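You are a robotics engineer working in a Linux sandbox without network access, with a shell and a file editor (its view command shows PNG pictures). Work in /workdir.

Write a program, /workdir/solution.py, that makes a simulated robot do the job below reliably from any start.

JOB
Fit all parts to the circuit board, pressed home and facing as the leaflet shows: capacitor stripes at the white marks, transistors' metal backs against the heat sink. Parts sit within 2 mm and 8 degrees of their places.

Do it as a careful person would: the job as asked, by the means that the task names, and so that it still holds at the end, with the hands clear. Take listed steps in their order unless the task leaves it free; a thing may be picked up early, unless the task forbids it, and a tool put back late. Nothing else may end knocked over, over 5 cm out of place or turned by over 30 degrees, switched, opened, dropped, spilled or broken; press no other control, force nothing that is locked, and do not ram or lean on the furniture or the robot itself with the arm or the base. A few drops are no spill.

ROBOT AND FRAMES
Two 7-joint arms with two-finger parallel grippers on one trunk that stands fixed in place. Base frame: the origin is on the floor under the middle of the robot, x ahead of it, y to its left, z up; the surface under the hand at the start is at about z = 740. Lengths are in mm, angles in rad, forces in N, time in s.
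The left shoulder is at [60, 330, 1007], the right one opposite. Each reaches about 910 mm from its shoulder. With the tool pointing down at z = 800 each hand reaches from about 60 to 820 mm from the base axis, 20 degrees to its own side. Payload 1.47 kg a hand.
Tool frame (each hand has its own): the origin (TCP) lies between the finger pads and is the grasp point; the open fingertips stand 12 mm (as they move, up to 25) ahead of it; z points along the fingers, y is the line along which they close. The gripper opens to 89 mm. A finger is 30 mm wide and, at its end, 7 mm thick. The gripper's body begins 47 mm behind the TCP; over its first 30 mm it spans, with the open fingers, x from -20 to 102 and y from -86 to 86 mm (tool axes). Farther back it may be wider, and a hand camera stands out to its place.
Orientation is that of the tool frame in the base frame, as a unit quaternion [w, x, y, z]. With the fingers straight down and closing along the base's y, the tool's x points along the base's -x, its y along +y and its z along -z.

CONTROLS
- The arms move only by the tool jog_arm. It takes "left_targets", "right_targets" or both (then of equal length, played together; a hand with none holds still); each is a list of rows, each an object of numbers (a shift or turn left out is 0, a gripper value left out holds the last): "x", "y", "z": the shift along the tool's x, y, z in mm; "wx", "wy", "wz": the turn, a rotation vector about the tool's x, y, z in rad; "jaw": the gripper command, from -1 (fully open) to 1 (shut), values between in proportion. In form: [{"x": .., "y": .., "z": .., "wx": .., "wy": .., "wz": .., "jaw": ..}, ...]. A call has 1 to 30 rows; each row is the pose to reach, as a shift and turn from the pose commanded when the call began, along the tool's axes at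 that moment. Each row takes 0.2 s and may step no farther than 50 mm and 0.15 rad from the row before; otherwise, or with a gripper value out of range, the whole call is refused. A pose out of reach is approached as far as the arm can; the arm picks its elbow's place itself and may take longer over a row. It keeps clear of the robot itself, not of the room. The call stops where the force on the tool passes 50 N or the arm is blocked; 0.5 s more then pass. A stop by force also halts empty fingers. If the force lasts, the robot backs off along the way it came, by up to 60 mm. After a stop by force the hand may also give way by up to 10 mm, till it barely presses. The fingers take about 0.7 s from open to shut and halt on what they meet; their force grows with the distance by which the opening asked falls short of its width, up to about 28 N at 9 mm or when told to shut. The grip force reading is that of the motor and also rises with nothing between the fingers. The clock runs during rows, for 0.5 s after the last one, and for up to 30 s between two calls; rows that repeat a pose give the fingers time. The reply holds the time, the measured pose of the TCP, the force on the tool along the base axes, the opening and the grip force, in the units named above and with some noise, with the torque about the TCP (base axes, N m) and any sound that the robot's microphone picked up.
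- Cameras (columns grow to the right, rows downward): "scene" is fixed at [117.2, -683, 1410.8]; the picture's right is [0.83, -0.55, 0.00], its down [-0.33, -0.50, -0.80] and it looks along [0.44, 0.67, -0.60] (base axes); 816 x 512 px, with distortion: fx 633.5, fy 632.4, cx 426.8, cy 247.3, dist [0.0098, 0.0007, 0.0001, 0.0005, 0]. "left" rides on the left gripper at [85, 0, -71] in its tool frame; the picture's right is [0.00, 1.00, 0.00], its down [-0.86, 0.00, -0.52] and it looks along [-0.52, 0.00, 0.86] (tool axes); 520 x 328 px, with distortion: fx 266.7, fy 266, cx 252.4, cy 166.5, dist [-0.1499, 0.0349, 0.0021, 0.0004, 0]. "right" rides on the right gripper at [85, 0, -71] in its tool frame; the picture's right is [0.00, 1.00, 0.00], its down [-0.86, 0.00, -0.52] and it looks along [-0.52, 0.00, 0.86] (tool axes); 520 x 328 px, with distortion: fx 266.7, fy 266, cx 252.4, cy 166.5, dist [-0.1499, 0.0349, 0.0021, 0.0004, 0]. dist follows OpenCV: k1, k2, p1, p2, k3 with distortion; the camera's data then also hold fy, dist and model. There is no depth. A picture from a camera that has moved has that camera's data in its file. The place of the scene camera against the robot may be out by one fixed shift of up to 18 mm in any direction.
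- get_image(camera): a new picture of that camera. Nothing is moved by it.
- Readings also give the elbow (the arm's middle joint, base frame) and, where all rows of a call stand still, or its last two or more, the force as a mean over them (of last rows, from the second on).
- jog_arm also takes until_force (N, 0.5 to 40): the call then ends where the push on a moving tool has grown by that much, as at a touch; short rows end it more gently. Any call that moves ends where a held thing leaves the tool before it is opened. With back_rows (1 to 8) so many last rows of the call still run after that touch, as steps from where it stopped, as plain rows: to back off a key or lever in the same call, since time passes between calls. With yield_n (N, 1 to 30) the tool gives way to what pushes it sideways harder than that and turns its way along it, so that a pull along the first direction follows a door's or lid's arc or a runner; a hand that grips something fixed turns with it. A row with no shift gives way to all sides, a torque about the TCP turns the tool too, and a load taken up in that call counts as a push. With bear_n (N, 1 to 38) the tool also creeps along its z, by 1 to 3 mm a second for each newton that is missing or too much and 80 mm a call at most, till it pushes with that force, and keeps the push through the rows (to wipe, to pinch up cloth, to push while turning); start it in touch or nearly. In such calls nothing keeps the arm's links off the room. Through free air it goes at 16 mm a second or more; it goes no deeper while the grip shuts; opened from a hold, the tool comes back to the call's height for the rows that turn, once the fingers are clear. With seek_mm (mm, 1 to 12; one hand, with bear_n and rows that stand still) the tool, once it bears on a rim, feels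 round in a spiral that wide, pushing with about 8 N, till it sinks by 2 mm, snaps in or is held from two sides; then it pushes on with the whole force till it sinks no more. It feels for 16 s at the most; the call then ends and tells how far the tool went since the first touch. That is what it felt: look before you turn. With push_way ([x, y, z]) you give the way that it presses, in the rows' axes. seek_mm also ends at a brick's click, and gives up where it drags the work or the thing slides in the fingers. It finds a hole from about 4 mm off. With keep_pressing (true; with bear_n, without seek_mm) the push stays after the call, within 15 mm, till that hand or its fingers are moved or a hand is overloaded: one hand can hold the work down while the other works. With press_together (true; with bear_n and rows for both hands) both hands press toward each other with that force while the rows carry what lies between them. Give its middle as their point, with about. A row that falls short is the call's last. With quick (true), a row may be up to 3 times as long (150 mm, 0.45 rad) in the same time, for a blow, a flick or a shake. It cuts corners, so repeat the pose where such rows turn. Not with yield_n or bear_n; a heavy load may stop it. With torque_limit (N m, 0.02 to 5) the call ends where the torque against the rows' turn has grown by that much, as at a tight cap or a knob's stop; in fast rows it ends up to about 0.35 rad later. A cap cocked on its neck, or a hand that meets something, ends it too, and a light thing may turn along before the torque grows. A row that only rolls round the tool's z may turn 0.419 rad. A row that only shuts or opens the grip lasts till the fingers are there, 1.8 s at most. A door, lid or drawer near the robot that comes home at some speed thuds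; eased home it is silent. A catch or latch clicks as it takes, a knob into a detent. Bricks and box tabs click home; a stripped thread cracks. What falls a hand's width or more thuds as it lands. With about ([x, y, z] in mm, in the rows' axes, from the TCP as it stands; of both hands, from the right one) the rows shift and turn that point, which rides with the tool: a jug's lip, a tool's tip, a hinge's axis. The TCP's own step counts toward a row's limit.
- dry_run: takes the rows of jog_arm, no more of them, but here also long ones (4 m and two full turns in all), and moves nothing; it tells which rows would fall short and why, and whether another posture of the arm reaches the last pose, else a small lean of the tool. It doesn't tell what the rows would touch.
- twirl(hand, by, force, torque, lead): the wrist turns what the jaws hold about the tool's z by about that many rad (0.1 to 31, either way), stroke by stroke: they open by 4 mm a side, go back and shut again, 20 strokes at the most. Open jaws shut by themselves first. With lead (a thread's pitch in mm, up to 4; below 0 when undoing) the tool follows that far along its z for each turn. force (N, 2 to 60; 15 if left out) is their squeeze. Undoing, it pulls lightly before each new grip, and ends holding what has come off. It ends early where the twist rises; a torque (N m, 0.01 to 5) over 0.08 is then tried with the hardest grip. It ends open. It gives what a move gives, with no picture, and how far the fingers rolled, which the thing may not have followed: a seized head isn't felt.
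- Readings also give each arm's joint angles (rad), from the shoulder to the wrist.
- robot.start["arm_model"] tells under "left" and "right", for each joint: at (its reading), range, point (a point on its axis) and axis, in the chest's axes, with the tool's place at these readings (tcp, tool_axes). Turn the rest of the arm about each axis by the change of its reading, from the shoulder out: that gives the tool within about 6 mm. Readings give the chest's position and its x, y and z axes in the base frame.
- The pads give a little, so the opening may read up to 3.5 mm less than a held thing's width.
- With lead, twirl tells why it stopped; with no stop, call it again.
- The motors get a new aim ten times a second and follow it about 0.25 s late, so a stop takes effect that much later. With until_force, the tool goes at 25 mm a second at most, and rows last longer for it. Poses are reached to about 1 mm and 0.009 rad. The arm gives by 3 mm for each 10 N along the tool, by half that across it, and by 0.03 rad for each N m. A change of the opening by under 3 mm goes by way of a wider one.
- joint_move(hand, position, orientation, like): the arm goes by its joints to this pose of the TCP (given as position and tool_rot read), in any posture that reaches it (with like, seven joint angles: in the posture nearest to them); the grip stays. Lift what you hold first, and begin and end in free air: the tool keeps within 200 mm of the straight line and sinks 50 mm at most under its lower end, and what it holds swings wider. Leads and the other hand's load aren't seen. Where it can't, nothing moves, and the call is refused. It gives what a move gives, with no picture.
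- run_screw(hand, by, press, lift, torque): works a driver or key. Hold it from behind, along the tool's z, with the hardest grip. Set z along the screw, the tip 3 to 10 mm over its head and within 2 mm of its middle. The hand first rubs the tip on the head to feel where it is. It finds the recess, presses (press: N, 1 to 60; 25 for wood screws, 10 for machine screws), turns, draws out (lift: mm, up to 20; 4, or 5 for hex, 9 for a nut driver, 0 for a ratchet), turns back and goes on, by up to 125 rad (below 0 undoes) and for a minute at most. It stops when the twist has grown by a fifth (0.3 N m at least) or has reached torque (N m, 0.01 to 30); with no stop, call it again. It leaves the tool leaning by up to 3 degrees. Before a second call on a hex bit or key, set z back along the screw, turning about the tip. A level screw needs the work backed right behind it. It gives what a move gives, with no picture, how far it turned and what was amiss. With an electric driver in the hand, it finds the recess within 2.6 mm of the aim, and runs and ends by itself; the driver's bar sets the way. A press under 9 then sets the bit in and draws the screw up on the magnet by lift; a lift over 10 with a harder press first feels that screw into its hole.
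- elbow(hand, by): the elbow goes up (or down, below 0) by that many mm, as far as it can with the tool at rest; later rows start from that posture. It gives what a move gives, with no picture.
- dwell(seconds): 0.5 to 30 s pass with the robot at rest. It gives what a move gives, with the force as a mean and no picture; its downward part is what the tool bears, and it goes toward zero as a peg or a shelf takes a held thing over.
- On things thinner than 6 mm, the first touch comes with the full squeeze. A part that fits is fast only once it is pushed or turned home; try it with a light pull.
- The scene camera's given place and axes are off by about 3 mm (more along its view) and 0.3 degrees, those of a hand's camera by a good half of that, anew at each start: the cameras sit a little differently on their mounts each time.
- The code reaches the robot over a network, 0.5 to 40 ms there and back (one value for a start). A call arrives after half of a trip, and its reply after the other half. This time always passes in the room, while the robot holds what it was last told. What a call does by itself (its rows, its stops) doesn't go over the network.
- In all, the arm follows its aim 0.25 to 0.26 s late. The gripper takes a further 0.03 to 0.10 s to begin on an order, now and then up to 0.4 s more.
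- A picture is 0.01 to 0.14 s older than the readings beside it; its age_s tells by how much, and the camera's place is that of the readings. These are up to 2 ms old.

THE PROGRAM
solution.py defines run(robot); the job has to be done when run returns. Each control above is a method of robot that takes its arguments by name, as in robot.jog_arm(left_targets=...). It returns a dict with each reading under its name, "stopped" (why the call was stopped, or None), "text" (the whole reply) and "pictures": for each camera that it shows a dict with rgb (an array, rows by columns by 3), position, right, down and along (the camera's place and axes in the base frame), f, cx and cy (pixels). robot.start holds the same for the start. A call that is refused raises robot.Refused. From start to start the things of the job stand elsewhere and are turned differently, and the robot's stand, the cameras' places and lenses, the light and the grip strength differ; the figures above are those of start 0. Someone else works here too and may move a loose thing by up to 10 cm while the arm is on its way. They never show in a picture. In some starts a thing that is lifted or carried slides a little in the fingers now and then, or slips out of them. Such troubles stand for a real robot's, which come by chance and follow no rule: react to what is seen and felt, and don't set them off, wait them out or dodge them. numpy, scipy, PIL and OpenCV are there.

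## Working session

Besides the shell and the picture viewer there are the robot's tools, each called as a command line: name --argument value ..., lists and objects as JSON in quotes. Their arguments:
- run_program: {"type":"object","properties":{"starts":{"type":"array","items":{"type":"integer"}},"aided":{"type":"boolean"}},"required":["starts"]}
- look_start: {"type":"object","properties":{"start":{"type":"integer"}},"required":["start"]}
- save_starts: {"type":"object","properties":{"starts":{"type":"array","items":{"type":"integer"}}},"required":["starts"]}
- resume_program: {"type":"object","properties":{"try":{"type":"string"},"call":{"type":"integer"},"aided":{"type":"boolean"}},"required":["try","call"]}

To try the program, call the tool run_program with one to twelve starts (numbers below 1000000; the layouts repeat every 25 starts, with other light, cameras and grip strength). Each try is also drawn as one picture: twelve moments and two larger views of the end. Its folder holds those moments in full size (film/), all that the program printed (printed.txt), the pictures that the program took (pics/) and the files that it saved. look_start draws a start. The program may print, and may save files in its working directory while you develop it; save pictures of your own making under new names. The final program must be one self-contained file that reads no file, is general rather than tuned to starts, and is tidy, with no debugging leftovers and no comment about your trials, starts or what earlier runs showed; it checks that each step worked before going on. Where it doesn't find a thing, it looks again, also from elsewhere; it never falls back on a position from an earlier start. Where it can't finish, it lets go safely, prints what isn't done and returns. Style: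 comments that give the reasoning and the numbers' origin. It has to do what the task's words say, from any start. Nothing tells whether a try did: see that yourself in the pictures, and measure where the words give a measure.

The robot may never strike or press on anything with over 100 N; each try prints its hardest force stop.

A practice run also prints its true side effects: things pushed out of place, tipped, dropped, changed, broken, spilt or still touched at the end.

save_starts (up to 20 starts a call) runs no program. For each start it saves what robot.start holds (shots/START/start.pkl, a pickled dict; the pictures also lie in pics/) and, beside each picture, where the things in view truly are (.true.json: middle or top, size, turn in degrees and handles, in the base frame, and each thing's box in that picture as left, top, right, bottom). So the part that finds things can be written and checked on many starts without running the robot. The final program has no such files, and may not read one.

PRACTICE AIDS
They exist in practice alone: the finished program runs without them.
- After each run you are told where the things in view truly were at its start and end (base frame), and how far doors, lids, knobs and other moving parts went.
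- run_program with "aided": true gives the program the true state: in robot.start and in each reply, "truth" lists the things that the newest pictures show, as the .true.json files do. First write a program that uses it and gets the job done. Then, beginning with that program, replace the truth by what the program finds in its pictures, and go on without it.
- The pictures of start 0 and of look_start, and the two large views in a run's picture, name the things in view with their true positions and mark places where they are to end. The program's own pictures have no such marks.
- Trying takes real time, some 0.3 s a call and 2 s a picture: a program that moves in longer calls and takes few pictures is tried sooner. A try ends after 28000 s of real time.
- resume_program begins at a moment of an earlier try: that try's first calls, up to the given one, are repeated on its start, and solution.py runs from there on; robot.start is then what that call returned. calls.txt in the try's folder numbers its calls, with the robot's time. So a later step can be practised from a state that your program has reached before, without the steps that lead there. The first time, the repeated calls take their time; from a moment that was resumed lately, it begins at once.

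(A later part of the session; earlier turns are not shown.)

```bash
cd /workdir; cat src/m7*.py
```

```text
# ---------------------------------------------------------------- choosing grasps
# A grasp is the tool's pose in the part's frame, the width held and a cost. Costs are in
# one loose unit: 1 is about what a lean of 35 degrees or a 4 mm shallow grip adds in risk.

GRASP = np.dtype([("pose", float, (4, 4)), ("width", float), ("cost", float)])
PASS_COST = 2.5  # of handing a part from one hand to the other
ABOVE = 52.0  # so high over its home, a part's pins clear the heat sink, the tallest part
PICK_SPARE, RELEASE_SPARE = 2.5, 1.3  # the least that each finger stands off a part when the hand is open


def grasp_list(rows):
    return np.array(rows, GRASP).view(np.recarray)


def joined(*lists):
    return np.concatenate(lists).view(np.recarray)


def with_costs(grasps, cost):
    grasps = grasps.copy()
    grasps.cost = cost
    return grasps


def sample(grasps, count):
    """Some of the grasps that are possible: the cheapest, and others of every sort."""
    grasps = grasps[np.isfinite(grasps.cost)]
    order = np.argsort(grasps.cost)
    return grasps[np.r_[order[:count // 4], RANDOM.permutation(order[count // 4:])][:count]]


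def hands(T, widths, spare):
    """The boxes of hands at these tool poses, with all that they sweep when opened by spare a side."""
    boxes = np.empty((len(T), len(hand_boxes(OPEN)), 4, 4))
    for width in set(widths):
        boxes[widths == width] = placed(T[widths == width], hand_boxes(width, width + 2 * spare))
    return boxes


def without_clashes(kind, grasps):
    """Nothing but the pads may touch the part; its boxes are up to 1.5 mm too large where it is round."""
    return grasps[gaps(hands(grasps.pose, grasps.width + 3.2, 0)[:, :4], kind.boxes, 1) > 0]


@functools.cache
def square_grasps(kind):
    """Grasps on opposite faces: every 15 degrees round each closing axis, at several depths and side shifts."""
    rows = []
    for axis, width, bulk, extra in kind.holds:
        points = (np.indices((9, 9, 9)).reshape(3, -1).T / 4 - 1) * bulk[3, :3] @ bulk[:3, :3].T
        points = points[abs(points @ axis) < 0.01]
        for z in turn(rad(np.arange(0, 360, 15))[:, None] * axis) @ (X if abs(axis[2]) > 0.5 else Z):
            R = facing(z, np.cross(axis, z))
            across, _, along = (points @ R).T
            half, deep = across.max(), 2 * along.max()
            sides = [0, 17, -17, 36, -36] if half > 40 else [0] + [
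                s * (half + PAD_HALF - covered) for covered in (7, 10, 14, 19) if covered < 2 * half - 3 for s in (1, -1)]
            for side, depth in itertools.product(sides, {*np.minimum([5.5, 7, 9, 12, 16, 21], deep + 4), deep - 1.6, deep - 2.3}):
                end = depth - deep / 2
                inside = np.minimum(np.minimum(end - along, along - end + 30), PAD_HALF - abs(across - side))
                if inside.max() > np.clip(deep - 2.5, 1, 3.5) and depth < 30:
                    touched = points[inside > 0]
                    length = np.sqrt(12 * touched.var(0).sum()) + 0.1
                    lever = norm(bulk[:3, 3] + touched.mean(0) - kind.middle)
                    cost = extra + 4 / inside.max() + 6 / length + lever / 40
                    T = pose(R, bulk[:3, 3] + R @ (side, 0, end - tip(width)))
                    rows += [(T, width, cost), (T @ pose(turn(np.pi * Z)), width, cost)]
    return without_clashes(kind, grasp_list(rows))


def rough_grasps(part):
    """Grasps from above on whatever sticks out, for a part whose faces can't be got at. It will turn in them."""
    kind, rows = part.kind, []
    points = np.r_[kind.corners, kind.points[kind.few]]
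    for R in part.pose[:3, :3].T @ np.array([R for R in downward_turns((0, 15, 30, 45), 15) if abs(R[2, 1]) < 0.3]):
        p = (points - kind.middle) @ R
        for side, depth in itertools.product((0, 9, -9, 16, -16), (2.7, 3.6, 5, 7, 10, 14, 20)):
            end = p[:, 2].min() + depth
            inside = np.minimum(end - p[:, 2], PAD_HALF - abs(p[:, 0] - side))
            near, firm = p[inside > -1, 1], p[inside > min(2.5, depth / 2)]
            # The widest points must lie well inside the pads, and so nearly opposite that friction holds.
            if len(firm) and max(5, np.ptp(near) - 1) < np.ptp(firm[:, 1]) < 70:
                a, b = (firm[s * firm[:, 1] > (s * firm[:, 1]).max() - 0.7].mean(0) for s in (1, -1))
                width, skew = np.ceil(np.ptp(near)), norm((a - b)[::2]) / (a - b)[1]
                T = pose(R, kind.middle + R @ (side, (near.max() + near.min()) / 2, end - tip(width)))
                rows += [(T, width, 3 + 8 * skew + 10 / depth + norm(a + b) / 40)] * int(skew < 0.6)
    return grasp_list(rows)


def lean(T):
    return np.arccos(np.clip(-T[..., 2, 2], -1, 1))


def hovering(arm, T):
    """The pose that a hand comes to a grasp from: above all loose parts, and easier to reach."""
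    return shift(15 * Z + 15 * unit((arm.shoulder - T[..., :3, 3]) * (1, 1, 0))) @ T @ shift(-55 * Z)


def reach_costs(arm, P, grasps, picking, obstacles):
    """What it costs to pick up or to fit a part at P with these grasps; inf where it can't be done.

    obstacles: sets of boxes, each with the least gap that the open hand must leave to it.
    """
    T = P @ grasps.pose
    most_lean, spare, before = (62, PICK_SPARE, hovering(arm, T)) if picking else (48, RELEASE_SPARE, shift(ABOVE * Z) @ T)
    cost = np.where(lean(T) < rad(most_lean), grasps.cost + (lean(T) / rad(35)) ** 2, np.inf)
    for boxes, least in obstacles:
        k = np.flatnonzero(np.isfinite(cost))
        if len(k) and len(boxes):
            near = boxes[gaps(boxes[:, None], box(*(P[:3, 3, None] + [-330, 330]))[None], 1) < 1]
            gap = gaps(hands(T[k], grasps.width[k], spare), near, 4)
            cost[k] += np.where(gap > least, 0.06 * (4 - gap) ** 2 + 3 * (gap < 1), np.inf)
    # Solving for the joints is slow, so only the 150 best and 350 others are tried.
    k = np.argsort(cost)[:np.isfinite(cost).sum()]
    k = np.r_[k[:150], RANDOM.permutation(k[150:])[:350]]
    total, awkward = np.full(len(cost), np.inf), np.zeros(len(cost))
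    for poses in (T, before):
        q, more = arm.solve(poses[k])
        awkward[k] += more / 2
        k = k[np.isfinite(more) & (gaps(arm.links(q), obstacles[0][0], 15) >= 15)]
    total[k] = cost[k] + awkward[k]
    return total


def passing_costs(givers, takers):
    """For each pair of grasps, the taker's cost plus that of passing; inf where the jaws would meet."""
    def jaws(grasps):
        boxes = grasps.pose @ shift((tip(grasps.width)[:, None] - 20) * Z)
        boxes[:, 3, :3] = np.array([PAD_HALF, 6.5, 20]) + grasps.width[:, None] / 2 * Y
        return boxes[:, None]

    i, j = np.indices((len(givers), len(takers))).reshape(2, -1)
    # The hands' bodies need their fingers to point at least 70 degrees apart.
    apart = np.arccos(np.clip((givers.pose[i, :3, 2] * takers.pose[j, :3, 2]).sum(1), -1, 1))
    gap = np.full(len(i), -1.0)
    k = np.flatnonzero(apart > rad(70))
    gap[k] = gaps(jaws(givers)[i[k]], jaws(takers)[j[k]], 5)
    cost = PASS_COST + takers.cost[j] + 0.1 * (5 - gap) ** 2 + 0.3 * abs(apart - rad(105))
    return np.where(gap > 1.8, cost, np.inf).reshape(len(givers), len(takers))


class Plan:
    """The ways to bring a part of one kind to one home, as things stand on the board."""

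    def __init__(self, cell, kind, home):
        self.cell, self.kind, self.home = cell, kind, home
        self.hard = np.concatenate([cell.fixed()] + [p.boxes() for p in cell.parts if p.fitted])
        self.grasps, self.known_takers = square_grasps(kind), {}
        self.fitters = {arm: sample(with_costs(self.grasps, self.fitting_costs(arm, self.grasps).min(0)), 160)
                        for arm in cell.arms}

    def fitting_costs(self, arm, grasps, least=1.2):
        """Of pressing the part home with these grasps, for each way that it may face."""
        off_centre = norm(apply(grasps.pose, 18 * Z)[:, :2], axis=1) / 40
        return np.array([reach_costs(arm, self.home @ way, grasps, False, [(self.hard, least)]) + off_centre
                         for way in self.kind.ways])

    def takers(self, arm):
        """Grasps with which this arm may take the part over: to fit it, or to hand it back."""
        if arm not in self.known_takers:
            grasps = sample(self.grasps, 400)
            back = passing_costs(grasps, self.fitters[arm.other]).min(1, initial=np.inf)
            self.known_takers[arm] = joined(self.fitters[arm], sample(with_costs(grasps, grasps.cost + back), 140))
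        return self.known_takers[arm]

    def picks(self, arm, part, grasps):
        """Those of the grasps that pick the part up, the best first, with the cost of the whole way home."""
        # The fingers may brush other loose parts aside.
        costs = reach_costs(arm, part.pose, grasps, True, [(self.hard, 1.2), (self.cell.loose(part), -4)])
        grasps = sample(with_costs(grasps, costs), 400)
        onward = self.fitting_costs(arm, with_costs(grasps, 0)).min(0)
        if len(grasps) and (grasps.cost + onward).min() > 4:
            onward = np.minimum(onward, passing_costs(grasps, self.takers(arm.other)).min(1, initial=np.inf))
        # A part that can't be brought home from where it lies can still be laid down elsewhere.
        grasps.cost += np.minimum(onward, 15)
        return grasps[np.argsort(grasps.cost)]

    def best_pick(self, part):
        """The arm and the grasp to pick the part up with. Grasps like those that failed on it cost more."""
        best = None
        for rough in (False, True):
            if rough and best and best[1].cost < 14:
                break
            grasps = rough_grasps(part) if rough else self.grasps
            for failed in part.failed_grasps:
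                grasps = with_costs(grasps, grasps.cost + 3 * (abs(grasps.pose[:, :3, 1] @ failed[:3, 1]) > 0.9)
                                    * (1 + (grasps.pose[:, :3, 2] @ failed[:3, 2] > 0.9)) / 2)
            for arm in self.cell.arms:
                for grasp in self.picks(arm, part, grasps)[:1]:
                    if not best or grasp.cost < best[1].cost:
                        best = arm, grasp
        if not best:
            raise Setback("no hand can get at it")
        return best

    def handover(self, giver, held):
        """The best taker's grasp for a part held so, and the part's pose for the handover; or None."""
        takers = self.takers(giver.other)
        takers = with_costs(takers, passing_costs(held, takers)[0])
        takers = takers[np.isfinite(takers.cost)]
        takers = takers[gaps(hands(takers.pose, takers.width, 4), hands(held.pose, held.width, 4)[0], 2) > 1.5]
        for taker in takers[np.argsort(takers.cost)][:12]:
            P = meeting_pose(giver, held[0], taker, self.kind)
            if P is not None:
                return taker, P
        return None


def stations(cell):
    """Places for the hands to meet, and their costs: low, and best over the foam, in case a part falls."""
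    places = np.array(list(itertools.product((-110, -40), (-200, -100, 0, 100, 200), (90, 130, 180))), float)
    between = np.mean([arm.shoulder[1] for arm in cell.arms])
    return places, places[:, 2] / 150 + 0.3 * (support(places) != FOAM_TOP) + abs(places[:, 1] - between) / 400


def meeting_pose(giver, given, taken, kind):
    """A pose of the part in which both arms reach their grasps, each coming from its own side; or None."""
    a, b = given.pose[:3, 2], taken.pose[:3, 2]
    # Turned so, the fingers form a V that opens upward; it may also lean and swivel.
    V = facing(-giver.sign * Y, -Z) @ facing(a - b, a + b + (0.003, 0.002, 0.001)).T
    leans = np.arange(0, 360, 30) if norm(a + b) < 0.8 else np.arange(-60, 61, 20)
    R = np.array([turn(rad(swivel) * Z) @ turn(rad(tip_over) * X) @ turn(rad(roll) * Y) @ V
                  for swivel in (-30, 0, 30) for tip_over in (-20, 0, 20) for roll in leans])
    places, cost = stations(giver.cell)
    i, j = RANDOM.integers((len(R), len(places)), size=(260, 2)).T
    P, cost = pose(R[i], places[j] - R[i] @ kind.middle), cost[j]
    obstacles, bodies = giver.cell.obstacles(), []
    for arm, grasp, back in ((giver.other, taken, 60), (giver, given, 60), (giver.other, taken, 0), (giver, given, 0)):
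        T = P @ grasp.pose @ shift(-back * Z)
        q, awkward = arm.solve(T)
        body = arm.body(q, T, hand_boxes(grasp.width, grasp.width + 12))
        keep = np.isfinite(awkward) & (gaps(body, obstacles, 25) > 24)
        P, cost, bodies = P[keep], (cost + awkward / 2 + lean(T) ** 2 / 8)[keep], [b[keep] for b in bodies + [body]]
    # The last five boxes are the wrist and the links.
    cost[np.minimum(gaps(bodies[2][:, -5:], bodies[3]), gaps(bodies[3][:, -5:], bodies[2])) < 20] = np.inf
    return P[cost.argmin()] if np.isfinite(cost).any() else None
```

```bash
cd /workdir; cat src/m8*.py; cat dev/x_dev.py
```

```text
# ---------------------------------------------------------------- handling a part

TOUCH = 8.0  # N: a move that should meet nothing ends at this push
PRESS = 20.0  # N: for pressing a part home


def widest_spare(T, width, boxes, choices):
    """The widest of these openings (a side) that leaves the hand at T a gap of 1 mm; else the last."""
    room = [gaps(hands(T[None], np.array([width]), spare), boxes, 1)[0] for spare in choices]
    return next((spare for spare, gap in zip(choices, room) if gap >= 1), choices[-1])


def still_there(arm, part, boxes):
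    """Whether the hand that is about to take a part sees it where it was; someone may have moved it."""
    view = View(arm.photograph(), part.middle, part.kind.radius + 10, boxes)
    return Fit(part.kind, part.pose, [view]).colour > -0.3


def close_on(arm, T, width):
    """Takes the open fingers along their length to T and shuts them on something so wide."""
    for goal, step in ((T @ shift(-22 * Z), 12), (T, 5)):
        if arm.slide(goal, step, until_force=TOUCH) and norm((arm.tool - T)[:3, 3]) > 2.5:
            raise Setback("the fingers met something on their way")
    arm.set_width(0)
    if not width - 7 < arm.width < width + 4:
        raise Setback("the fingers did not close on it as they should")


def let_go(arm, spare):
    """Opens the fingers by spare a side and draws them back along their length."""
    arm.set_width(arm.width + GIVE + 2 * spare)
    if arm.held:
        arm.held.pose, arm.held = arm.tool @ arm.grip, None
    arm.slide(arm.tool @ shift(-60 * Z), 12, until_force=2 * TOUCH)


def pick_up(arm, part, grasp):
    cell, others = arm.cell, arm.cell.things(but=part)
    arm.other.park()
    T = part.pose @ grasp.pose
    arm.set_width(grasp.width + 2 * widest_spare(T, grasp.width, others, (7, 5, 3.5, PICK_SPARE)))
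    arm.travel(hovering(arm, T))
    if not still_there(arm, part, others):
        raise Setback("it was moved")
    part.failed_grasps.append(grasp.pose)  # this matters only if it has to be picked up again
    try:
        close_on(arm, T, grasp.width)
    except Setback:
        let_go(arm, PICK_SPARE)
        raise
    arm.held, arm.grip, arm.held_width = part, inv(arm.tool) @ part.pose, arm.width
    # Straight up at first: the pins may be in the foam.
    for goal, step in ((shift(16 * Z) @ T, 5), (shift(25 * Z) @ hovering(arm, T), 20)):
        if arm.slide(goal, step) or arm.lost_hold():
            raise Setback("it could not be lifted")


def showing_poses(holder):
    """How to show the held part to the other hand's camera: a tool pose, two further rolls, that hand's pose.

    The fingers point down and toward the camera, which looks a little into their tips, with the bench behind.
    """
    viewer, cell, kind = holder.other, holder.cell, holder.held.kind
    middle, obstacles = apply(holder.grip, kind.middle), cell.obstacles()
    places, place_costs = stations(cell)
    axes = compass(rad(RANDOM.uniform(-40, 40, 60) - 90 * holder.sign), -rad(RANDOM.uniform(25, 55, 60)))
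    k = RANDOM.integers(len(places), size=60)
    T = pose(facing(axes, Z), places[k] - axes * middle[2])
    q, cost = holder.solve(T)
    # All that the hand and its load sweep as the wrist rolls.
    swept = placed(pose(turn(rad(np.arange(0, 360, 30))[:, None] * Z)), holder.load()).reshape(-1, 4, 4)
    cost += place_costs[k] + np.where(gaps(holder.body(q, T, swept), obstacles) > 22, 0, np.inf)
    R = downward_turns((20, 35, 50, 65), 30)
    views = R @ CAMERA_VIEW
    for i in np.argsort(cost)[:min(8, np.isfinite(cost).sum())]:
        slant = np.arccos(views @ axes[i])
        j = np.flatnonzero(abs(slant - rad(105)) < rad(20))
        V = pose(R[j], places[k[i]] - (135 + kind.radius + norm(middle[:2])) * views[j] - R[j] @ CAMERA)
        p, more = viewer.solve(V)
        room = gaps(viewer.body(p, V, hand_boxes(OPEN)), np.concatenate([obstacles, holder.body(q[i:i + 1], T[i:i + 1], swept)[0]]))
        more += 3 * abs(slant[j] - rad(105)) + 3 * views[j, 2] + np.where(room > 18, 0, np.inf)
        if np.isfinite(more).any():
            V = V[more.argmin()]
            # The fingers hide the tool's y sides; its own camera sees the x side.
            toward = pose(facing(axes[i], apply(V, CAMERA) - places[k[i]]), T[i, :3, 3])
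            rolls = np.array([(20, 140, 215), (35, 155, 230)]) + 55 * (kind.radius > 50)  # the heat sink: broadside
            for poses in toward @ pose(turn(rad(np.r_[rolls, -rolls])[..., None] * Z)):
                joints, awkward = holder.solve(poses)
                if np.isfinite(awkward).all():
                    order = np.argsort(joints[:, 6] * (1 if holder.joints[6] < 0 else -1))
                    return poses[order[0]], joints[order[1:], 6], V
    raise NoWay("there is no room to look at it in the fingers")


def fit_in_hand(kind, grip, width, views):
    """Fits a part that is between the pads, at about grip, when they are so far apart."""
    outer = kind.points[kind.few]

    def doubt(G):
        # Some of it is between the pads, and touches both.
        x, y, z = np.moveaxis(apply(G, outer), -1, 0)
        between = (abs(x) < PAD_HALF) & (z < tip(width))
        miss = sum(abs(np.where(between, s * y, -15).max(1) - width / 2) for s in (1, -1))
        return 0.03 * np.maximum(miss - 3, 0)

    def prior(G):
        # Pads that are on flat faces hold them square and in the middle.
        axis, size, bulk, _ = max(kind.holds, key=lambda h: abs(G[1, :3] @ h[0]))
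        skew = cross(axis, G[1, :3])
        if norm(skew) > 0.25 or abs(size - width) > 3:
            return np.zeros(4)
        return np.r_[150 * skew * (1, 1, not kind.round), 4 * apply(G, bulk[:3, 3])[1]]

    # It may have swung round the closing axis, or been mistaken for one of its lookalikes.
    starts = np.repeat(np.r_[[grip] * len(kind.lookalikes), grip @ kind.lookalikes], 200 // len(kind.lookalikes), 0)
    swings = pose(turn(RANDOM.normal(0, 0.35, (len(starts), 1)) * Y))
    pads = shift((tip(width) - 6) * Z)
    starts = np.r_[[grip] * 4, jiggle(kind, starts, 2, 0.08), jiggle(kind, pads @ swings @ inv(pads) @ starts, 3, 0.2)]
    return best_fit(kind, starts, views, doubt, prior)


def show(holder):
    """Views of the held part: one from the holder's own camera, and three from the other hand's."""
    viewer, kind, things = holder.other, holder.held.kind, holder.cell.things()

    def view(arm):
        return View(arm.photograph(), apply(holder.tool @ holder.grip, kind.middle), 1.3 * kind.radius + 18,
                    things, holder.tool, other_arm=arm is viewer)

    viewer.park()
    T, rolls, V = showing_poses(holder)
    holder.travel(T)
    views = [view(holder)]
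    viewer.set_width(OPEN)
    viewer.travel(V)
    views.append(view(viewer))
    for roll in rolls:
        holder.roll_to(roll)
        views.append(view(viewer))
    viewer.park()
    return views


def insist(action, *arguments):
    """Tries a move that picks its poses at random, till it finds a way."""
    for _ in range(3):
        with contextlib.suppress(NoWay):
            return action(*arguments)
    return action(*arguments)


def inspect(holder):
    """Measures how the part sits in the fingers."""
    views = insist(show, holder)
    fit = fit_in_hand(holder.held.kind, holder.grip, holder.width + GIVE, views)
    if fit.quality < 0.5 or holder.lost_hold():
        raise Setback("it is not in the fingers")
    holder.grip = fit.pose


def hand_over(giver, grasp, P):
    """Passes the part to the other hand, which takes it by grasp while it is at P."""
    taker, part = giver.other, giver.held
    giver.travel(P @ inv(giver.grip))
    spare = widest_spare(grasp.pose, grasp.width, placed(inv(giver.grip), hand_boxes(giver.width)), (7, 5, 4))
    taker.set_width(grasp.width + 2 * spare)
    taker.travel(P @ grasp.pose @ shift(-60 * Z))
    P = giver.tool @ giver.grip
    try:
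        close_on(taker, P @ grasp.pose, grasp.width)
    except Setback:
        let_go(taker, 4)
        taker.park()
        raise
    grip, width = inv(taker.tool) @ P, taker.width
    let_go(giver, 4)
    taker.held, taker.grip, taker.held_width = part, grip, width
    giver.park()


def press_home(arm, goal):
    """Sets the pins over their holes and presses; True if the part is then fast."""
    T, kind, cell = goal @ inv(arm.grip), arm.held.kind, arm.cell

    def height():
        return (arm.tool @ arm.grip)[2, 3] - goal[2, 3]

    arm.travel(shift(ABOVE * Z) @ T)
    cell.snapped = False
    # Long moves end up to 1 mm off, so a short one follows.
    for above, step in ((kind.pin_length + 5, 12), (kind.pin_length + 2.5, 4)):
        arm.slide(shift(above * Z) @ T, step, until_force=TOUCH)
    # A light touch first: pins that miss their holes would lever the part round in the fingers.
    if height() < kind.pin_length + 4:
        arm.slide(shift(-3 * Z) @ T, 1.5, until_force=3)
        if height() > kind.pin_length - 2.5 and not cell.snapped:
            arm.jog([{}] * 2, bear_n=12, seek_mm=4, push_way=(-arm.tool[2, :3]).tolist())
        for force in (PRESS, 1.5 * PRESS):
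            if height() < kind.pin_length - 2.5 and not cell.snapped:
                arm.nudge(-force / 2 * Z, step=1.5, until_force=force)
    # Where no snap was heard, a light pull tells.
    fast = cell.snapped or height() < 2 and bool(arm.nudge(4 * Z, step=0.7, until_force=3))
    if arm.lost_hold():
        raise Setback("it slipped out of the fingers")
    if not fast:
        arm.slide(shift(ABOVE * Z) @ T, 12)
    return fast


def lay_down(arm):
    """Lays the held part down at a free place within easy reach, the hand as upright as its faces allow."""
    cell, kind = arm.cell, arm.held.kind
    up = CUBE_TURNS[(CUBE_TURNS @ inv(arm.grip)[:3, 2])[:, 2].argmin()]
    R = turn(RANDOM.uniform(0, 2 * np.pi, (400, 1)) * Z) @ up
    places = RANDOM.uniform((-100, -320, 0), (70, 320, 0), (400, 3))
    P = pose(R, places - R @ kind.middle)
    corners = apply(P, kind.corners)
    floor = support(corners, RIMS).max(1)
    P[:, 2, 3] += floor - corners[..., 2].min(1)
    T = P @ inv(arm.grip)
    T[:, 2, 3] += np.maximum(0, 2 - gaps(placed(T, hand_boxes(arm.width + 12)), BENCH))
    others = np.concatenate([cell.things(but=arm.held)[len(BENCH):], BENCH[5:]])
    cost = (np.maximum(arm.solve(T)[1], arm.solve(hovering(arm, T))[1]) + (floor - support(corners).min(1)) / 2
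            - gaps(placed(T, arm.load()), others, 45) / 8 + (floor != FOAM_TOP))
    T = T[cost.argmin()]
    arm.other.park()
    arm.travel(shift(ABOVE * Z) @ T)
    arm.slide(shift(-3 * Z) @ T, 8, until_force=3)
    let_go(arm, 5)


def fit_part(cell, plan, part):
    """Brings one part home, by as many handovers as it takes."""
    cell.look_at(part)
    arm, grasp = plan.best_pick(part)
    pick_up(arm, part, grasp)
    for _ in range(6):
        inspect(arm)
        held = grasp_list([(inv(arm.grip), arm.width + GIVE, 0)])
        costs = plan.fitting_costs(arm, held, least=0)[:, 0]
        passing = plan.handover(arm, held) if costs.min() > 3 else None
        if passing and passing[0].cost < costs.min():
            hand_over(arm, *passing)
            arm = arm.other
        elif np.isinf(costs.min()):
            break
        elif press_home(arm, plan.home @ part.kind.ways[costs.argmin()]):
            let_go(arm, widest_spare(arm.tool, arm.width + GIVE, plan.hard, (4, 2.5, RELEASE_SPARE)))
            part.home = plan.home
            return
    raise Setback("it can't be brought home as it is held")


def check_fitted(cell, part):
    pictures = cell.close_pictures(part.middle, part.kind.radius)
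    fit = locate(part.kind, part.middle, pictures, cell.things(but=part), seeds=[part.home])
    part.pose = part.home


def recover(cell):
    """After a setback: nothing stays in the fingers, and the hands are clear."""
    for arm in cell.arms:
        if arm.held and arm.lost_hold():
            cell.parts.remove(arm.held)
            arm.held = None
        elif arm.held:
            with contextlib.suppress(Setback):
                insist(lay_down, arm)
            if arm.held:  # straight down, then
                arm.nudge(-300 * Z, until_force=3)
                let_go(arm, 5)


def fill(cell, kind, home):
    """Fits a part of this kind to its home; returns why it couldn't be done, or None."""
    plan, reason = Plan(cell, kind, home), None
    for _ in range(6):
        try:
            parts = cell.loose_parts(kind)
            if not parts:
                return "it was not found"
            part = min(parts, key=lambda p: len(p.failed_grasps) - gaps(p.boxes()[None], cell.loose(p), 15)[0] / 20)
            fit_part(cell, plan, part)
            check_fitted(cell, part)
            return None
        except Setback as setback:
            reason = str(setback)
            recover(cell)
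    return reason


def run(robot):
    cell = Cell(robot)
    try:
        cell.survey()
    except Setback as setback:
        print(f"Nothing was fitted: {setback}.")
        return
    for kind in cell.kinds:
        for home in kind.homes:
            reason = fill(cell, kind, home)
            if reason:
                print(f"Not fitted: the {kind.name}; {reason}.")
    for arm in cell.arms:
        with contextlib.suppress(Setback):
            arm.park()


# ===== development logging =====
import pickle,time,traceback,os,sys
np.set_printoptions(suppress=True,precision=2,linewidth=200)
NAMES={'power transistor':'transistor','heat sink':'heat sink','capacitor':'capacitor','relay':'relay','choke coil':'choke','screw terminal':'terminal','yellow blade fuse':'yellow fuse','orange blade fuse':'orange fuse','logic card':'logic card'}
class D: log=None; truth=[]; n=0; cell=None; fits=[]; pics=[]; depth=0; t0=time.time(); setbacks=[]; stage=[]; counts={}
def L(*a): print(f"{D.cell.readings['time_s']:6.0f}",' '*len(D.stage),*a,file=D.log,flush=True)
def terr(kind,T):
    c=(kind.corners.max(0)+kind.corners.min(0))/2; b=D.cell.right.base[:3,3]
    b0=np.r_[np.round((b[:2]-[45,11])/50)*50+[45,11],770.]
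    ts=[t for t in D.truth if NAMES.get(t['name'])==kind.name]
    if not ts: return ''
    t=min(ts,key=lambda t:norm(apply(T,c)+b0-t['centre'])); best=None
    for W in kind.ways:
        R=(T@W)[:3,:3]@turn(-np.pi/2*Z)
        e=(np.degrees(np.arctan2(R[1,0],R[0,0]))-t['yaw']+180)%360-180,np.degrees(np.arccos(np.clip(R[2,2],-1,1)))-t['tilt']
        if best is None or abs(e[0])<abs(best[0]): best=e
    return f"ERR{(apply(T,c)+b0-t['centre']).round(1)} yaw{best[0]:.0f} tilt{best[1]:.0f}({t['tilt']})"
def fs(f): return f"q{f.quality:.2f} c{f.colour:.2f}{f.colours.round(1)} o{f.outline:.2f} lead{min(9999,getattr(f,'lead',0)):.0f}"
def dp(kind,A,B): return f"d{(apply(A,kind.middle)-apply(B,kind.middle)).round(1)} {np.degrees(angle(inv(A)@B)):.1f}deg"
def wrap(owner,name,before=None,after=None):
    g=globals(); f=getattr(owner,name) if owner else g[name]
    def w(*a,**k):
        if before: L(name,before(*a,**k))
        D.stage.append(name); D.counts[name]=D.counts.get(name,0)+1
        try: r=f(*a,**k)
        except Setback as e:
            if not hasattr(e,'seen'): e.seen=1; L('SETBACK',e); D.setbacks.append(f"{D.now}@{D.cell.readings['time_s']:.0f} {name}: {e}")
            raise
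        finally: D.stage.pop()
        if after:
            s=after(r,*a,**k)
            if s: L('=',name,s)
        return r
    setattr(owner,name,w) if owner else g.__setitem__(name,w)
D.now='survey'
def save_state(cell,tag):
    st=cell.robot.start
    with open('states.pkl','ab') as f: pickle.dump(dict(tag=tag,n=D.n,arms={a.side:(a.base,a.mount,a.balance,a.parked) for a in cell.arms},leaflet=cell.leaflet,unexplored=cell.unexplored,
        parts=[(p.kind.name,p.pose,p.home) for p in cell.parts],start={'arm_model':st['arm_model'],'chest axes':st['chest axes'],'chest position':st['chest position'],'pictures':{'scene':{'position':st['pictures']['scene']['position']}}},readings={k:v for k,v in cell.readings.items() if k not in('pictures','truth','arm_model')}),f)
def _fill(cell,kind,home):
    r=_fill2(cell,kind,home); save_state(cell,D.now); return r+f" call {D.n}"
def _fill2(cell,kind,home): D.now=f"{kind.name}{[id(h) for h in kind.homes].index(id(home))+1}"; return f"######## {D.now} cpu {time.process_time():.0f} real {time.time()-D.t0:.0f}"
def gdesc(g): return f"w{g.width:.1f} cost{g.cost:.1f} z{g.pose[:3,2].round(1)} y{g.pose[:3,1].round(1)} tip{apply(g.pose,tip(g.width)*Z).round(1)}"
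wrap(None,'fill',_fill)
wrap(Cell,'survey'); wrap(Cell,'look_at',lambda c,p:f"{p.kind.name} {p.middle.round()} z{p.pose[:3,2]}")
wrap(Cell,'loose_parts'); wrap(Plan,'best_pick'); wrap(Cell,'overview',lambda c,a,*s:a.side)
wrap(None,'find_leaflet',None,lambda r,p:f"{r[0][:3,3].round()} {r[1]:.2f}")
wrap(None,'find_parts',None,lambda r,w,p,b:'; '.join(f"{x.kind.name} {x.middle.round()} q{x.fit.quality:.1f} {terr(x.kind,x.pose)}" for x in r)+(' MISSING '+str([k.name for k in w if w[k]>sum(x.kind is k for x in r)]) if sum(w.values())>len(r) else ''))
wrap(None,'locate',None,lambda r,k,*a,**kw:None if 'find_parts' in D.stage else 'none' if r is None else f"{k.name} {fs(r)} {dp(k,r.pose,kw['seeds'][0])} {terr(k,r.pose)}")
wrap(None,'pick_up',lambda a,p,g:f"{a.side} {gdesc(g)} lean{np.degrees(lean(p.pose@g.pose)):.0f}")
wrap(None,'still_there',None,lambda r,*a:f"{r} {fs(D.lastfit)}")
wrap(None,'close_on',None,lambda r,a,T,w:f"width {a.width} of {w} off {(inv(T)@a.tool)[:3,3].round(1)}")
wrap(None,'inspect',lambda a:a.side,lambda r,a:terr(a.held.kind,a.tool@a.grip))
wrap(None,'fit_in_hand',None,lambda r,k,g,w,v:f"{fs(r)} {dp(k,r.pose,g)} w{w:.1f} y{r.pose[1,:3]}")
wrap(None,'hand_over',lambda a,g,P:f"from {a.side} {gdesc(g)} at {P[:3,3].round()}")
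wrap(None,'press_home',lambda a,g:f"{a.side} lean{np.degrees(lean(g@inv(a.grip))):.0f}",lambda r,a,g:f"{r} {(inv(g)@a.tool@a.grip)[:3,3].round(1)} {np.degrees(angle(inv(g)@a.tool@a.grip)):.1f}deg")
for n in ('let_go','lay_down','recover','check_fitted'): wrap(None,n,lambda *a,**k:'')
_F=Fit.__init__
def _fi(s,*a): _F(s,*a); D.lastfit=s
Fit.__init__=_fi
_V=View.__init__
def _vi(s,picture,*a,**k): _V(s,picture,*a,**k); s.made=(picture.n,a,k)
View.__init__=_vi
_B=best_fit
def best_fit(kind,T,views,*a,**k):
    r=_B(kind,T,views,*a,**k)
    if 'find_parts' not in D.stage:
        with open('fits.pkl','ab') as f: pickle.dump(dict(kind=kind.name,now=D.now,stage=list(D.stage),t=D.cell.readings['time_s'],seed=T[0],views=[v.made for v in views],pose=r.pose,text=fs(r),widths=[a.width for a in D.cell.arms],truth=D.truth),f)
    return r
def _photo(self):
    r=D.cell.robot.get_image(camera=self.side); D.n+=1; p=Picture(r['pictures'][self.side],self); p.n=D.n
    old=[t for t in D.truth if not any(u['name']==t['name'] and (norm(np.subtract(u['centre'],t['centre']))<12) for u in r.get('truth',[]))]
    D.truth=(old if D.now=='survey' else [])+list(r.get('truth',[]))
    with open('pics.pkl','ab') as f: pickle.dump(dict(n=D.n,side=self.side,shot={k:v for k,v in p.shot.items() if k!='rgb'},hands=p.hands,tool=self.tool,base=self.base,mount=self.mount,balance=self.balance,stage=list(D.stage),now=D.now,truth=r.get('truth',[])),f)
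    return p
Arm.photograph=_photo
_C=Cell.command
LIMIT=2300
def _cmd(self,name,**k):
    if self.readings['time_s']>LIMIT: raise RuntimeError('too long')
    try: r=_C(self,name,**k)
    except self.robot.Refused as e: L('REFUSED',name,str(e)[:170],*([getattr(self,k['hand']).joints,np.array(k['like']),bool(getattr(self,k['hand']).held)] if 'like' in k else [])); raise
    D.n+=1; s='left' if 'left_targets' in k or k.get('hand')=='left' else 'right'
    if name=='joint_move' and abs(np.array(r[s+'_joint angles'])-k['like']).max()>0.4: L('POSTURE',s,np.array(r[s+'_joint angles']),np.array(k['like'])); D.setbacks.append('POSTURE')
    heard=[l for l in r['text'].split('\n') if 'heard' in l]
    if r['stopped'] or heard or D.stage[-1:]==['press_home'] or 'bear_n' in k:
        a=getattr(self,s); L(f"#{D.n}",name,s,'F',r[s+'_force'],'w',a.width,(a.tool@a.grip)[:3,3].round(1) if a.held else a.tool[:3,3].round(1),*heard,str(r['stopped'] or '').replace('the force on the tool changed by as much as was asked; the commanded pose now lies on the row\'s line, as far along as the tool got','FORCE')[:260])
    return r
Cell.command=_cmd
_I=Cell.__init__
def _ci(s,robot): _I(s,robot); D.cell=s
Cell.__init__=_ci
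_run=run
STATE=None
def resumed(robot):
    import base64
    S=pickle.loads(base64.b64decode(STATE)); robot.start={**S['readings'],**S['start']}; D.n=S['n']
    def survey(cell):
        K={k.name:k for k in cell.kinds}; cell.bench=np.r_[BENCH,ROOM]; cell.leaflet=S['leaflet']; cell.unexplored=S['unexplored']
        for a in cell.arms: b,m,a.balance,a.parked=S['arms'][a.side]; a.set_frames(b,m)
        for name,T,home in S['parts']:
            p=Part(K[name],T); cell.parts.append(p)
            if home is not None: p.home=[h for h in K[name].homes if np.allclose(h,home)][0]
    Cell.survey=survey
    global fill; f=fill; left=[STOP_AFTER]
    def fill(cell,kind,home):
        if any(p.home is home for p in cell.parts) or left[0]<=0: return None
        left[0]-=1; return f(cell,kind,home)
def run(robot):
    D.log=open('log.txt','w')
    if STATE: resumed(robot)
    try: _run(robot)
    except Exception: print(traceback.format_exc()[-900:]); print(traceback.format_exc(),file=D.log,flush=True)
    import resource
    print('sim',round(D.cell.readings['time_s']),'real',round(time.time()-D.t0),'cpu',round(time.process_time()),'MB',resource.getrusage(0).ru_maxrss//1024,'calls',D.n,'insp',D.counts.get('inspect'),'|',' | '.join(D.setbacks)[:900])
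```

```bash
cd /workdir; for f in learn rp t_srch ds ed lg ins res t_fit; do echo "### $f"; cat dev/$f.py; done; ls runs | tail -30; ls runs/016_start8 | head -30
```

```text
### learn
from ds import *
import multiprocessing as mp, re, collections
gt=pickle.load(open('gt.pkl','rb'))
NM='UNKNOWN WOOD MAT FOAM PCB STEEL BLACK METAL WHITE BLUE GREEN RED YELLOW ORANGE COPPER GOLD FINS PRINT PIN FINGER'.split()
def one(f):
    d=load(f); S=collections.defaultdict(list)
    parts=[(KINDS[NAMES[t['name']]],gt[f,n],ps) for n,(t,ps) in enumerate(d['close']) if ps]
    room=np.r_[BENCH,placed(d['leaflet'],LEAFLET)]
    for k,T,ps in parts:
        others=np.concatenate([placed(T2,k2.boxes) for k2,T2,_ in parts if T2 is not T])
        for p in ps:
            v=View(p,apply(T,k.middle),k.radius+16,np.r_[room,others])
            F=np.c_[v.features.reshape(-1,3),v.detail]
            eye=v.eye_from(T); w=k.areas*(unit(eye-k.points)*k.normals).sum(1)
            u,vv,dep=v.project(k.points,T); at=v.pixel(u,vv)
            i=np.flatnonzero((w>0)&(dep<v.depth.ravel()[at]+1.5)); i=i[~k.hidden(k.points[i],eye)]
            for l,m in enumerate(k.materials):
                j=i[k.layers[i]==l]; S[m].append(np.c_[F[at[j]],w[j]/ (w[i].sum()**0.5)])
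            mask=np.zeros(v.depth.shape,np.uint8); mask.ravel()[at]=1; mask=cv2.dilate(mask,np.ones((5,5),np.uint8))
            st=v.stuff.reshape(mask.shape).astype(np.uint8); flat=cv2.dilate(st,np.ones((3,3),np.uint8))==cv2.erode(st,np.ones((3,3),np.uint8))
            near=cv2.distanceTransform(1-mask,cv2.DIST_L2,3)
            for m in (WOOD,MAT,FOAM):
                j=np.flatnonzero((st==m)&(mask==0)&flat&(v.depth>0))[::7]; S[m].append(np.c_[F[j],(0.03+np.exp(-near.ravel()[j]/5))/mask.size])
    for p in d['cal']:
        v=View(p,np.zeros(3),125,room); F=np.c_[v.features.reshape(-1,3),v.detail]
        for m in (PCB,STEEL): j=np.flatnonzero((v.stuff==m)&(v.depth.ravel()>0))[::31]; S[m].append(np.c_[F[j],np.ones(len(j))])
    return {m:np.concatenate(x) for m,x in S.items()}
def gmm(D,K):
    best=None
    if len(D)>15000: D=D[np.random.choice(len(D),15000,replace=False)]
    x,w=D[:,:3],D[:,4]/D[:,4].sum()
    for rep in range(3):
        mu=x[np.random.choice(len(x),K,p=w)]; sh=np.full(K,.4); hu=np.full(K,.2); pi=np.full(K,1/K)
        for it in range(40):
            dd=x[:,None]-mu; L=pi/(sh*hu**2)*np.exp(-(dd[...,0]**2/sh**2+(dd[...,1:]**2).sum(2)/hu**2)/2)
            tot=L.sum(1,keepdims=True)+0.02; r=L/tot*w[:,None]; n=r.sum(0)+1e-9; pi=n/n.sum(); mu=r.T@x/n[:,None]; dd=x[:,None]-mu
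            sh=np.sqrt((r*dd[...,0]**2).sum(0)/n+.12**2); hu=np.sqrt((r*(dd[...,1:]**2).sum(2)).sum(0)/n/2+.035**2)
        ll=w@np.log(tot[:,0])
        if best is None or ll>best[0]: best=ll,np.c_[pi,mu,sh,hu][np.argsort(-pi)]
    return best[1],w@D[:,3]
if __name__=='__main__':
    with mp.Pool(2) as P: R=P.map(one,FILES)
    R+=[pickle.load(open(f,'rb')) for f in glob.glob('/workdir/dev/extra_*.pkl')]
    S={m:np.concatenate([r[m] for r in R if m in r]) for m in set().union(*R)}
    K={BLACK:5,METAL:4,GOLD:4,FINS:4,BLUE:4,PIN:3,COPPER:3,WHITE:2,PRINT:2,FINGER:1,WOOD:3,MAT:3,FOAM:3,PCB:3}
    txt='    UNKNOWN: (30, "60 480 3 -3 50 10, 40 440 0 -10 80 70"),\n    FINGER: (10, "100 370 2 0 35 8"),\n'
    for m in sorted(S):
        print(NM[m],len(S[m]),end='; ')
        g,det=gmm(S[m],K.get(m,3))
        txt+=f'    {NM[m]}: ({round(100*np.clip(det,.04,.9))}, "'+', '.join(' '.join(str(int(round(100*c))) for c in r) for r in g)+'"),\n'
    print(txt)
    s=open('/workdir/src/m4_fit.py').read()
    s=re.sub(r'COLOURS = \{\n.*?\n\}\n',lambda m:'COLOURS = {\n'+txt+'}\n',s,flags=re.S)
    open('/workdir/src/m4_fit.py','w').write(s)
### rp
# replays the fits of a run: Run('012_start18').fits, .views(f), .sheet([...])
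from ds import *
from res import items
from PIL import Image
import lib
class Run:
    def __init__(s,name):
        s.name=name; s.dir='/workdir/runs/'+name; s.P={p['n']:p for p in items(s.dir+'/pics.pkl')}; s.fits=list(items(s.dir+'/fits.pkl')); s.c={}
        s.last={p['side']:p for p in s.P.values()}
        files=sorted(glob.glob(s.dir+'/pics/*.png'),key=lambda f:int(f.split('/')[-1].split('_')[0])); s.files={int(f.split('/')[-1].split('_')[0]):f for f in files}
        s.files=dict(zip(sorted(s.P),[s.files[n] for n in sorted(s.files) if n>0]))
    def pic(s,n):
        if n not in s.c:
            x=s.P[n]; a=A(); l=s.last[x['side']]; a.side=x['side']; a.base,a.mount,a.balance=l['base'],l['mount'],l['balance']
            p=Picture.__new__(Picture); p.arm=a; p.shot=x['shot']; p.rgb=np.array(Image.open(s.files[n]).convert('RGB')); p.hands=x['hands']; p.tool=x['tool']; p.n=n
            axes=Rotation.from_matrix(np.c_[p.shot["right"],p.shot["down"],p.shot["along"]]); p.reported=pose(axes.as_matrix(),p.shot['position']); s.c[n]=p
        return s.c[n]
    def views(s,f): return [View(s.pic(n),*a,**k) for n,a,k in f['views']]
    def rows(s,fs,n=200,T=None,raw=False):
        out=[]
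        for f in fs:
            V=s.views(f); k=KINDS[f['kind']]; P=f['pose'] if T is None else T
            if 'inspect' in f['stage']: V=refine(k,P,V,(2,2))[1]
            ims=[overlay(k,P,v,n,e) for e in ((False,True) if raw else (True,)) for v in V]
            ims+=[np.zeros((n,n,3),np.uint8)]*((8 if raw else 4)-len(ims)); r=np.hstack(ims).copy()
            cv2.putText(r,f"{s.name[4:]} {f['now']} {f['t']:.0f} {f['text'][:11]}",(2,12),0,0.42,(255,255,255),1); out.append(r)
        return out
def save(rows,cols=1,f='/tmp/o.png'):
    rows=list(rows)+[np.zeros_like(rows[0])]*(-len(rows)%cols)
    Image.fromarray(np.vstack([np.hstack(rows[i:i+cols]) for i in range(0,len(rows),cols)])).save(f)
if __name__=='__main__':
    # rp.py run t1,t2,.. [size] [raw]
    r=Run(sys.argv[1]); ts=[float(t) for t in sys.argv[2].split(',')]
    save(r.rows([f for f in r.fits if any(abs(f['t']-t)<1.5 for t in ts) and f['now'].startswith(f['kind'])],int(sys.argv[3]) if len(sys.argv)>3 else 260,raw=len(sys.argv)>4))
### t_srch
# replays the searches for a lost part (overviews outside the survey), with the other parts known
from rp import *
import lib
def b0(r): b=r.last['right']['base'][:3,3]; return np.r_[np.round((b[:2]-[45,11])/50)*50+[45,11],770.]
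def cases(name):
    r=Run(name); S={s['tag']:s for s in items(r.dir+'/states.pkl')}; G=[]
    for n,p in r.P.items():
        if p['stage'][-1]=='overview' and p['now']!='survey':
            if G and G[-1][-1]==last and not(p['side']=='left' and r.P[last]['side']=='right'): G[-1].append(n)
            else: G.append([n])
        last=n
    for g in G:
        now=r.P[g[0]]['now']; s=S[now]; k=KINDS[now[:-1]]; T={}
        for n in g:
            for t in r.P[n]['truth']:
                if t['name'] in NAMES: T[t['name'],tuple(np.round(np.array(t['centre'])/8))]=(NAMES[t['name']],np.array(t['centre'])-b0(r),t['tilt'])
        known=[(KINDS[a],P) for a,P,h in s['parts'] if any(n==a and norm(c-apply(P,KINDS[a].middle))<12 for n,c,_ in T.values()) or h is not None]
        lost=[(n,c,t) for n,c,t in T.values() if not any(a.name==n and norm(c-apply(P,a.middle))<12 for a,P in known)]
        yield r,g,k,np.concatenate([BENCH,ROOM,s['leaflet']]+[placed(P,a.boxes) for a,P in known]),lost
if __name__=='__main__':
  for name in sys.argv[1:]:
    for r,g,k,boxes,lost in cases(name):
        pics=[r.pic(n) for n in g]; t0=time.time(); F=find_parts({k:1},pics,boxes); s=''
        grid,votes=colour_votes([k],pics,boxes)
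        for n,c,t in lost:
            if n==k.name:
                near=norm(grid-c,axis=1)<max(10,k.radius/2); v=votes[0][near].max(); f=locate(k,c,pics,boxes)
                s+=f" | true {c.round()} tilt{t} vote {v:.2f} (best {votes[0].max():.2f}) seen {sum(p.in_sight(c[None]+4*Z,boxes)[0] for p in pics)} "+(f"q{f.quality:.2f} c{f.colour:.2f} o{f.outline:.2f} d{norm(apply(f.pose,k.middle)-c):.0f}" if f else '')
        print(name[4:],g[0],len(g),k.name,'->',[(p.middle.round(),round(p.fit.quality,1)) for p in F],s,flush=True)
### ds
import sys,pickle,time,glob; sys.path.insert(0,'/workdir/dev')
from lib import *
from mont import mont
np.set_printoptions(suppress=True,precision=1,linewidth=170)
class A:
    def set_frames(s,b,m): s.base,s.mount=b,m
def load(f):
    d=pickle.load(open(f,'rb')); arms={}
    for s,(b,m) in d['frames'].items(): a=A(); a.base,a.mount,a.side=b,m,s; a.balance=np.zeros(3); arms[s]=a
    def mk(ps):
        o=[]
        for x in ps:
            p=Picture.__new__(Picture); p.arm=arms[x['side']]; p.shot=x['shot']; p.rgb=p.shot['rgb']; p.hands=x['hands']; p.tool=x['tool']
            axes=Rotation.from_matrix(np.c_[p.shot["right"],p.shot["down"],p.shot["along"]]); p.reported=pose(axes.as_matrix(),p.shot['position']); o.append(p)
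        return o
    d['cal']=mk(d['cal']); d['sur']=mk(d['sur']); d['close']=[(t,mk(ps)) for t,ps in d['close']]; d['arms']=arms; d['b0'][2]=770.
    import os
    if os.path.exists(f+'.fr'): fr=pickle.load(open(f+'.fr','rb'))
    else:
        for s,a in arms.items(): calibrate(a,[p for p in d['cal'] if p.arm is a])
        fr={s:(a.base,a.mount) for s,a in arms.items()}; pickle.dump(fr,open(f+'.fr','wb'))
    for s,a in arms.items(): a.set_frames(*fr[s])
    for p in d['cal']+d['sur']+[p for _,ps in d['close'] for p in ps]: p.hands=placed(inv(p.arm.base)@d['frames'][p.arm.side][0],p.hands)
    for s,a in arms.items(): a.balance=colour_balance([p for p in d['sur'] if p.arm is a])
    return d
FILES=sorted(glob.glob('/workdir/runs/0*/data.pkl'))
NAMES={'power transistor':'transistor','heat sink':'heat sink','capacitor':'capacitor','relay':'relay','choke coil':'choke','screw terminal':'terminal','yellow blade fuse':'yellow fuse','orange blade fuse':'orange fuse','logic card':'logic card'}
KINDS={k.name:k for k in kinds_in_order()}
def err(kind,T,t,b0):
    c=(kind.corners.max(0)+kind.corners.min(0))/2; best=None
    for W in kind.ways:
        R=(T@W)[:3,:3]@turn(-np.pi/2*Z)
        e=(np.degrees(np.arctan2(R[1,0],R[0,0]))-t['yaw']+180)%360-180,np.degrees(np.arccos(np.clip(R[2,2],-1,1)))-t['tilt']
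        if best is None or abs(e[0])<abs(best[0]): best=e
    return apply(T,c)+b0-t['centre'],np.array(best)
def overlay(kind,T,view,n=200,edges=True):
    im=(255*(np.clip(view.rgb,0,255)/255)**0.75).astype(np.uint8); s=n/im.shape[0]; im=cv2.resize(im,(n,n),interpolation=cv2.INTER_CUBIC)
    if edges:
        e=visible_edges(kind,T,view); u,v,_=view.project(e[:,:3],T)
        for a,b in zip(u,v): 
            i,j=int((a+.5)*s),int((b+.5)*s)
            if 0<=i<n and 0<=j<n: im[j,i]=(0,255,255) if kind.name in('logic card','orange fuse','choke','yellow fuse','heat sink') else (255,0,0) if kind.name=='terminal' else (0,255,0)
    return im
### ed
def sub(f,*pairs):
    f=__import__('glob').glob('/workdir/src/'+f+'*.py')[0] if f[0]=='m' else '/workdir/dev/'+f
    s=open(f).read()
    for a,b in pairs:
        assert s.count(a)==1,(f,a,s.count(a))
        s=s.replace(a,b)
    open(f,'w').write(s)
def between(f,start,end,new):
    f=__import__('glob').glob('/workdir/src/'+f+'*.py')[0] if f[0]=='m' else '/workdir/dev/'+f
    s=open(f).read(); a=s.index(start); b=s.index(end,a) if end else len(s)
    open(f,'w').write(s[:a]+new+s[b:])
### lg
# lg.py run from to : compact log
import sys,re
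L=open(f'/workdir/runs/{sys.argv[1]}/log.txt').read().split('\n'); a,b=float(sys.argv[2]),float(sys.argv[3]); out=[]
for l in L:
    m=re.match(r'\s*(\d+) (.*)',l)
    if not m or not a<=int(m[1])<=b: continue
    s=' '.join(m[2].split())
    if s in('let_go','recover','= find_parts','check_fitted') or re.search(r'F \[.*\]$',s) and len(sys.argv)<5: continue
    s=re.sub(r'stopped in row \d+ \(\w+ hand\): ','',s); s=s.replace('; the commanded pose is now the measured one','').replace('jog_arm ','').replace('it sank and bears again, or is held from two sides','SANK').replace('. ',' ').replace('.]',']').replace('[ ','[').replace('= ','').replace('still_there','st')
    print(m[1],s[:200])
### ins
# ins.py TRY : one line per insertion
import sys,re,glob
for f in sorted(glob.glob(f'/workdir/runs/{sys.argv[1]}_*/log.txt')):
    print('==',f.split('/')[3]); now=''; cur=None; fih=''; err=''
    for l in open(f):
        s=' '.join(l.split()); m=re.search(r'#### ([a-z ]+\d)',s)
        if m:
            now=m[1][:5]+m[1][-1]
            if cur: print(cur); cur=None
        if len(sys.argv)>2 and not any(now.startswith(k) for k in sys.argv[2:]): continue
        if '= fit_in_hand' in s: fih=re.search(r'q\S+',s)[0]+' '+re.search(r'lead\S+',s)[0]
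        if '= inspect' in s: err=re.sub(r'\(\d+\)','',s.split('inspect')[1]).replace('ERR','').replace('. ',' ').replace('.]',']').replace('[ ','[')
        if re.match(r'\d+ press_home',s):
            if cur: print(cur)
            cur=f"{s.split()[0]} {now} {s.split()[2][0]}{s.split()[3][4:]} {fih}{err}:"
        m=re.search(r'jog_arm \w+ F \[(.*?)\] w \S+ \[(.*?)\] (\S.*)',s)
        if m and cur and 'True' not in cur and 'False' not in cur:
            cur+=f" {'F' if 'FORCE' in m[3] else 'seek' if 'sank' in m[3] else '' if 'snap' in m[3] else m[3][-70:-45]}{'SNAP'*('snap' in m[3])}@{m[2].split()[-1]}"
        if '= press_home' in s and cur: cur+=' '+s.split('press_home ')[1].replace('. ',' ')
        if cur and '= locate' in s and 'True' in cur and '|' not in cur: cur+=' | '+' '.join(re.findall(r'q-?\d\S+|o0\S+|lead\S+|d\[.*deg',s)).replace('. ',' ')
    if cur: print(cur)
### res
import sys,pickle,base64,os,glob
# res.py TRY tag [count]: builds solution.py for resume_program
def items(f):
    with open(f,'rb') as h:
        while True:
            try: yield pickle.load(h)
            except EOFError: return
if __name__=='__main__':
    S=[s for s in items(f'/workdir/runs/{sys.argv[1]}/states.pkl') if s['tag']==sys.argv[2]][0]
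    os.system('python3 /workdir/dev/build.py x_dev.py')
    open('/workdir/solution.py','a').write(f"STATE={base64.b64encode(pickle.dumps(S))!r}\nSTOP_AFTER={int(sys.argv[3]) if len(sys.argv)>3 else 99}\n")
    print('call',S['n'])
### t_fit
from ds import *
import multiprocessing as mp
only=sys.argv[1:]; gt=pickle.load(open('gt.pkl','rb'))
def one(f):
    d=load(f); out=[]
    for n,(t,ps) in enumerate(d['close']):
        k=KINDS[NAMES[t['name']]]
        if only and not any(o in k.name for o in only) or not ps: continue
        c=np.array(t['centre'])-d['b0']; t0=time.time()
        boxes=np.r_[BENCH,placed(d['leaflet'],LEAFLET)]
        views=[View(p,c,k.radius+14,boxes) for p in ps]
        fit=fit_on_bench(k,c+RANDOM.normal(0,2,3),views,3)
        e=(apply(fit.pose,k.middle)-apply(gt[f,n],k.middle),min([np.degrees(Rotation.from_matrix((inv(gt[f,n])@fit.pose@W)[:3,:3]).as_rotvec()) for W in k.ways],key=norm)); out.append((f,n,k.name,fit.pose,e,fit.colour,fit.outline,fit.lead,time.time()-t0,t))
    return out
with mp.Pool(2) as P: res=sum(P.map(one,FILES),[])
if not only: pickle.dump(res,open('/workdir/dev/fits.pkl','wb'))
for name in KINDS:
    r=[x for x in res if x[2]==name]
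    if not r: continue
    ok=[x for x in r if norm(x[4][0])<2.5 and abs(x[4][1]).max()<8]
    print(f"{name:12s} {len(ok)}/{len(r)} dp {np.mean([x[4][0] for x in ok],0)} ±{np.std([x[4][0] for x in ok],0)} da ±{np.std([x[4][1] for x in ok],0)} colour {np.percentile([x[5] for x in ok],[0,50])} outl {np.percentile([x[6] for x in ok],[0,50])} lead {np.sort([x[7] for x in ok])[:3].round()} t {np.mean([x[8] for x in r]):.1f}")
    for x in r:
        if not any(x is y for y in ok): print('     ',x[0].split('/')[3],x[1],x[4][0].round(),x[4][1].round(),x[9]['tilt'],f'{x[5]:.2f} {x[6]:.2f} {x[7]:.0f}')
006_start5
007_start5
008_start5
009_start0
009_start1
009_start11
009_start18
009_start2
009_start22
009_start24
009_start3
009_start4
009_start7
009_start8
009_start9
010_start1
011_start1
012_start18
012_start8
013_start0
013_start22
013_start8
014_start8
015_start8
016_start1
016_start14
016_start17
016_start18
016_start22
016_start8
calls.txt
film
film.png
fits.pkl
log.txt
pics
pics.pkl
printed.txt
solution.py
states.pkl
```

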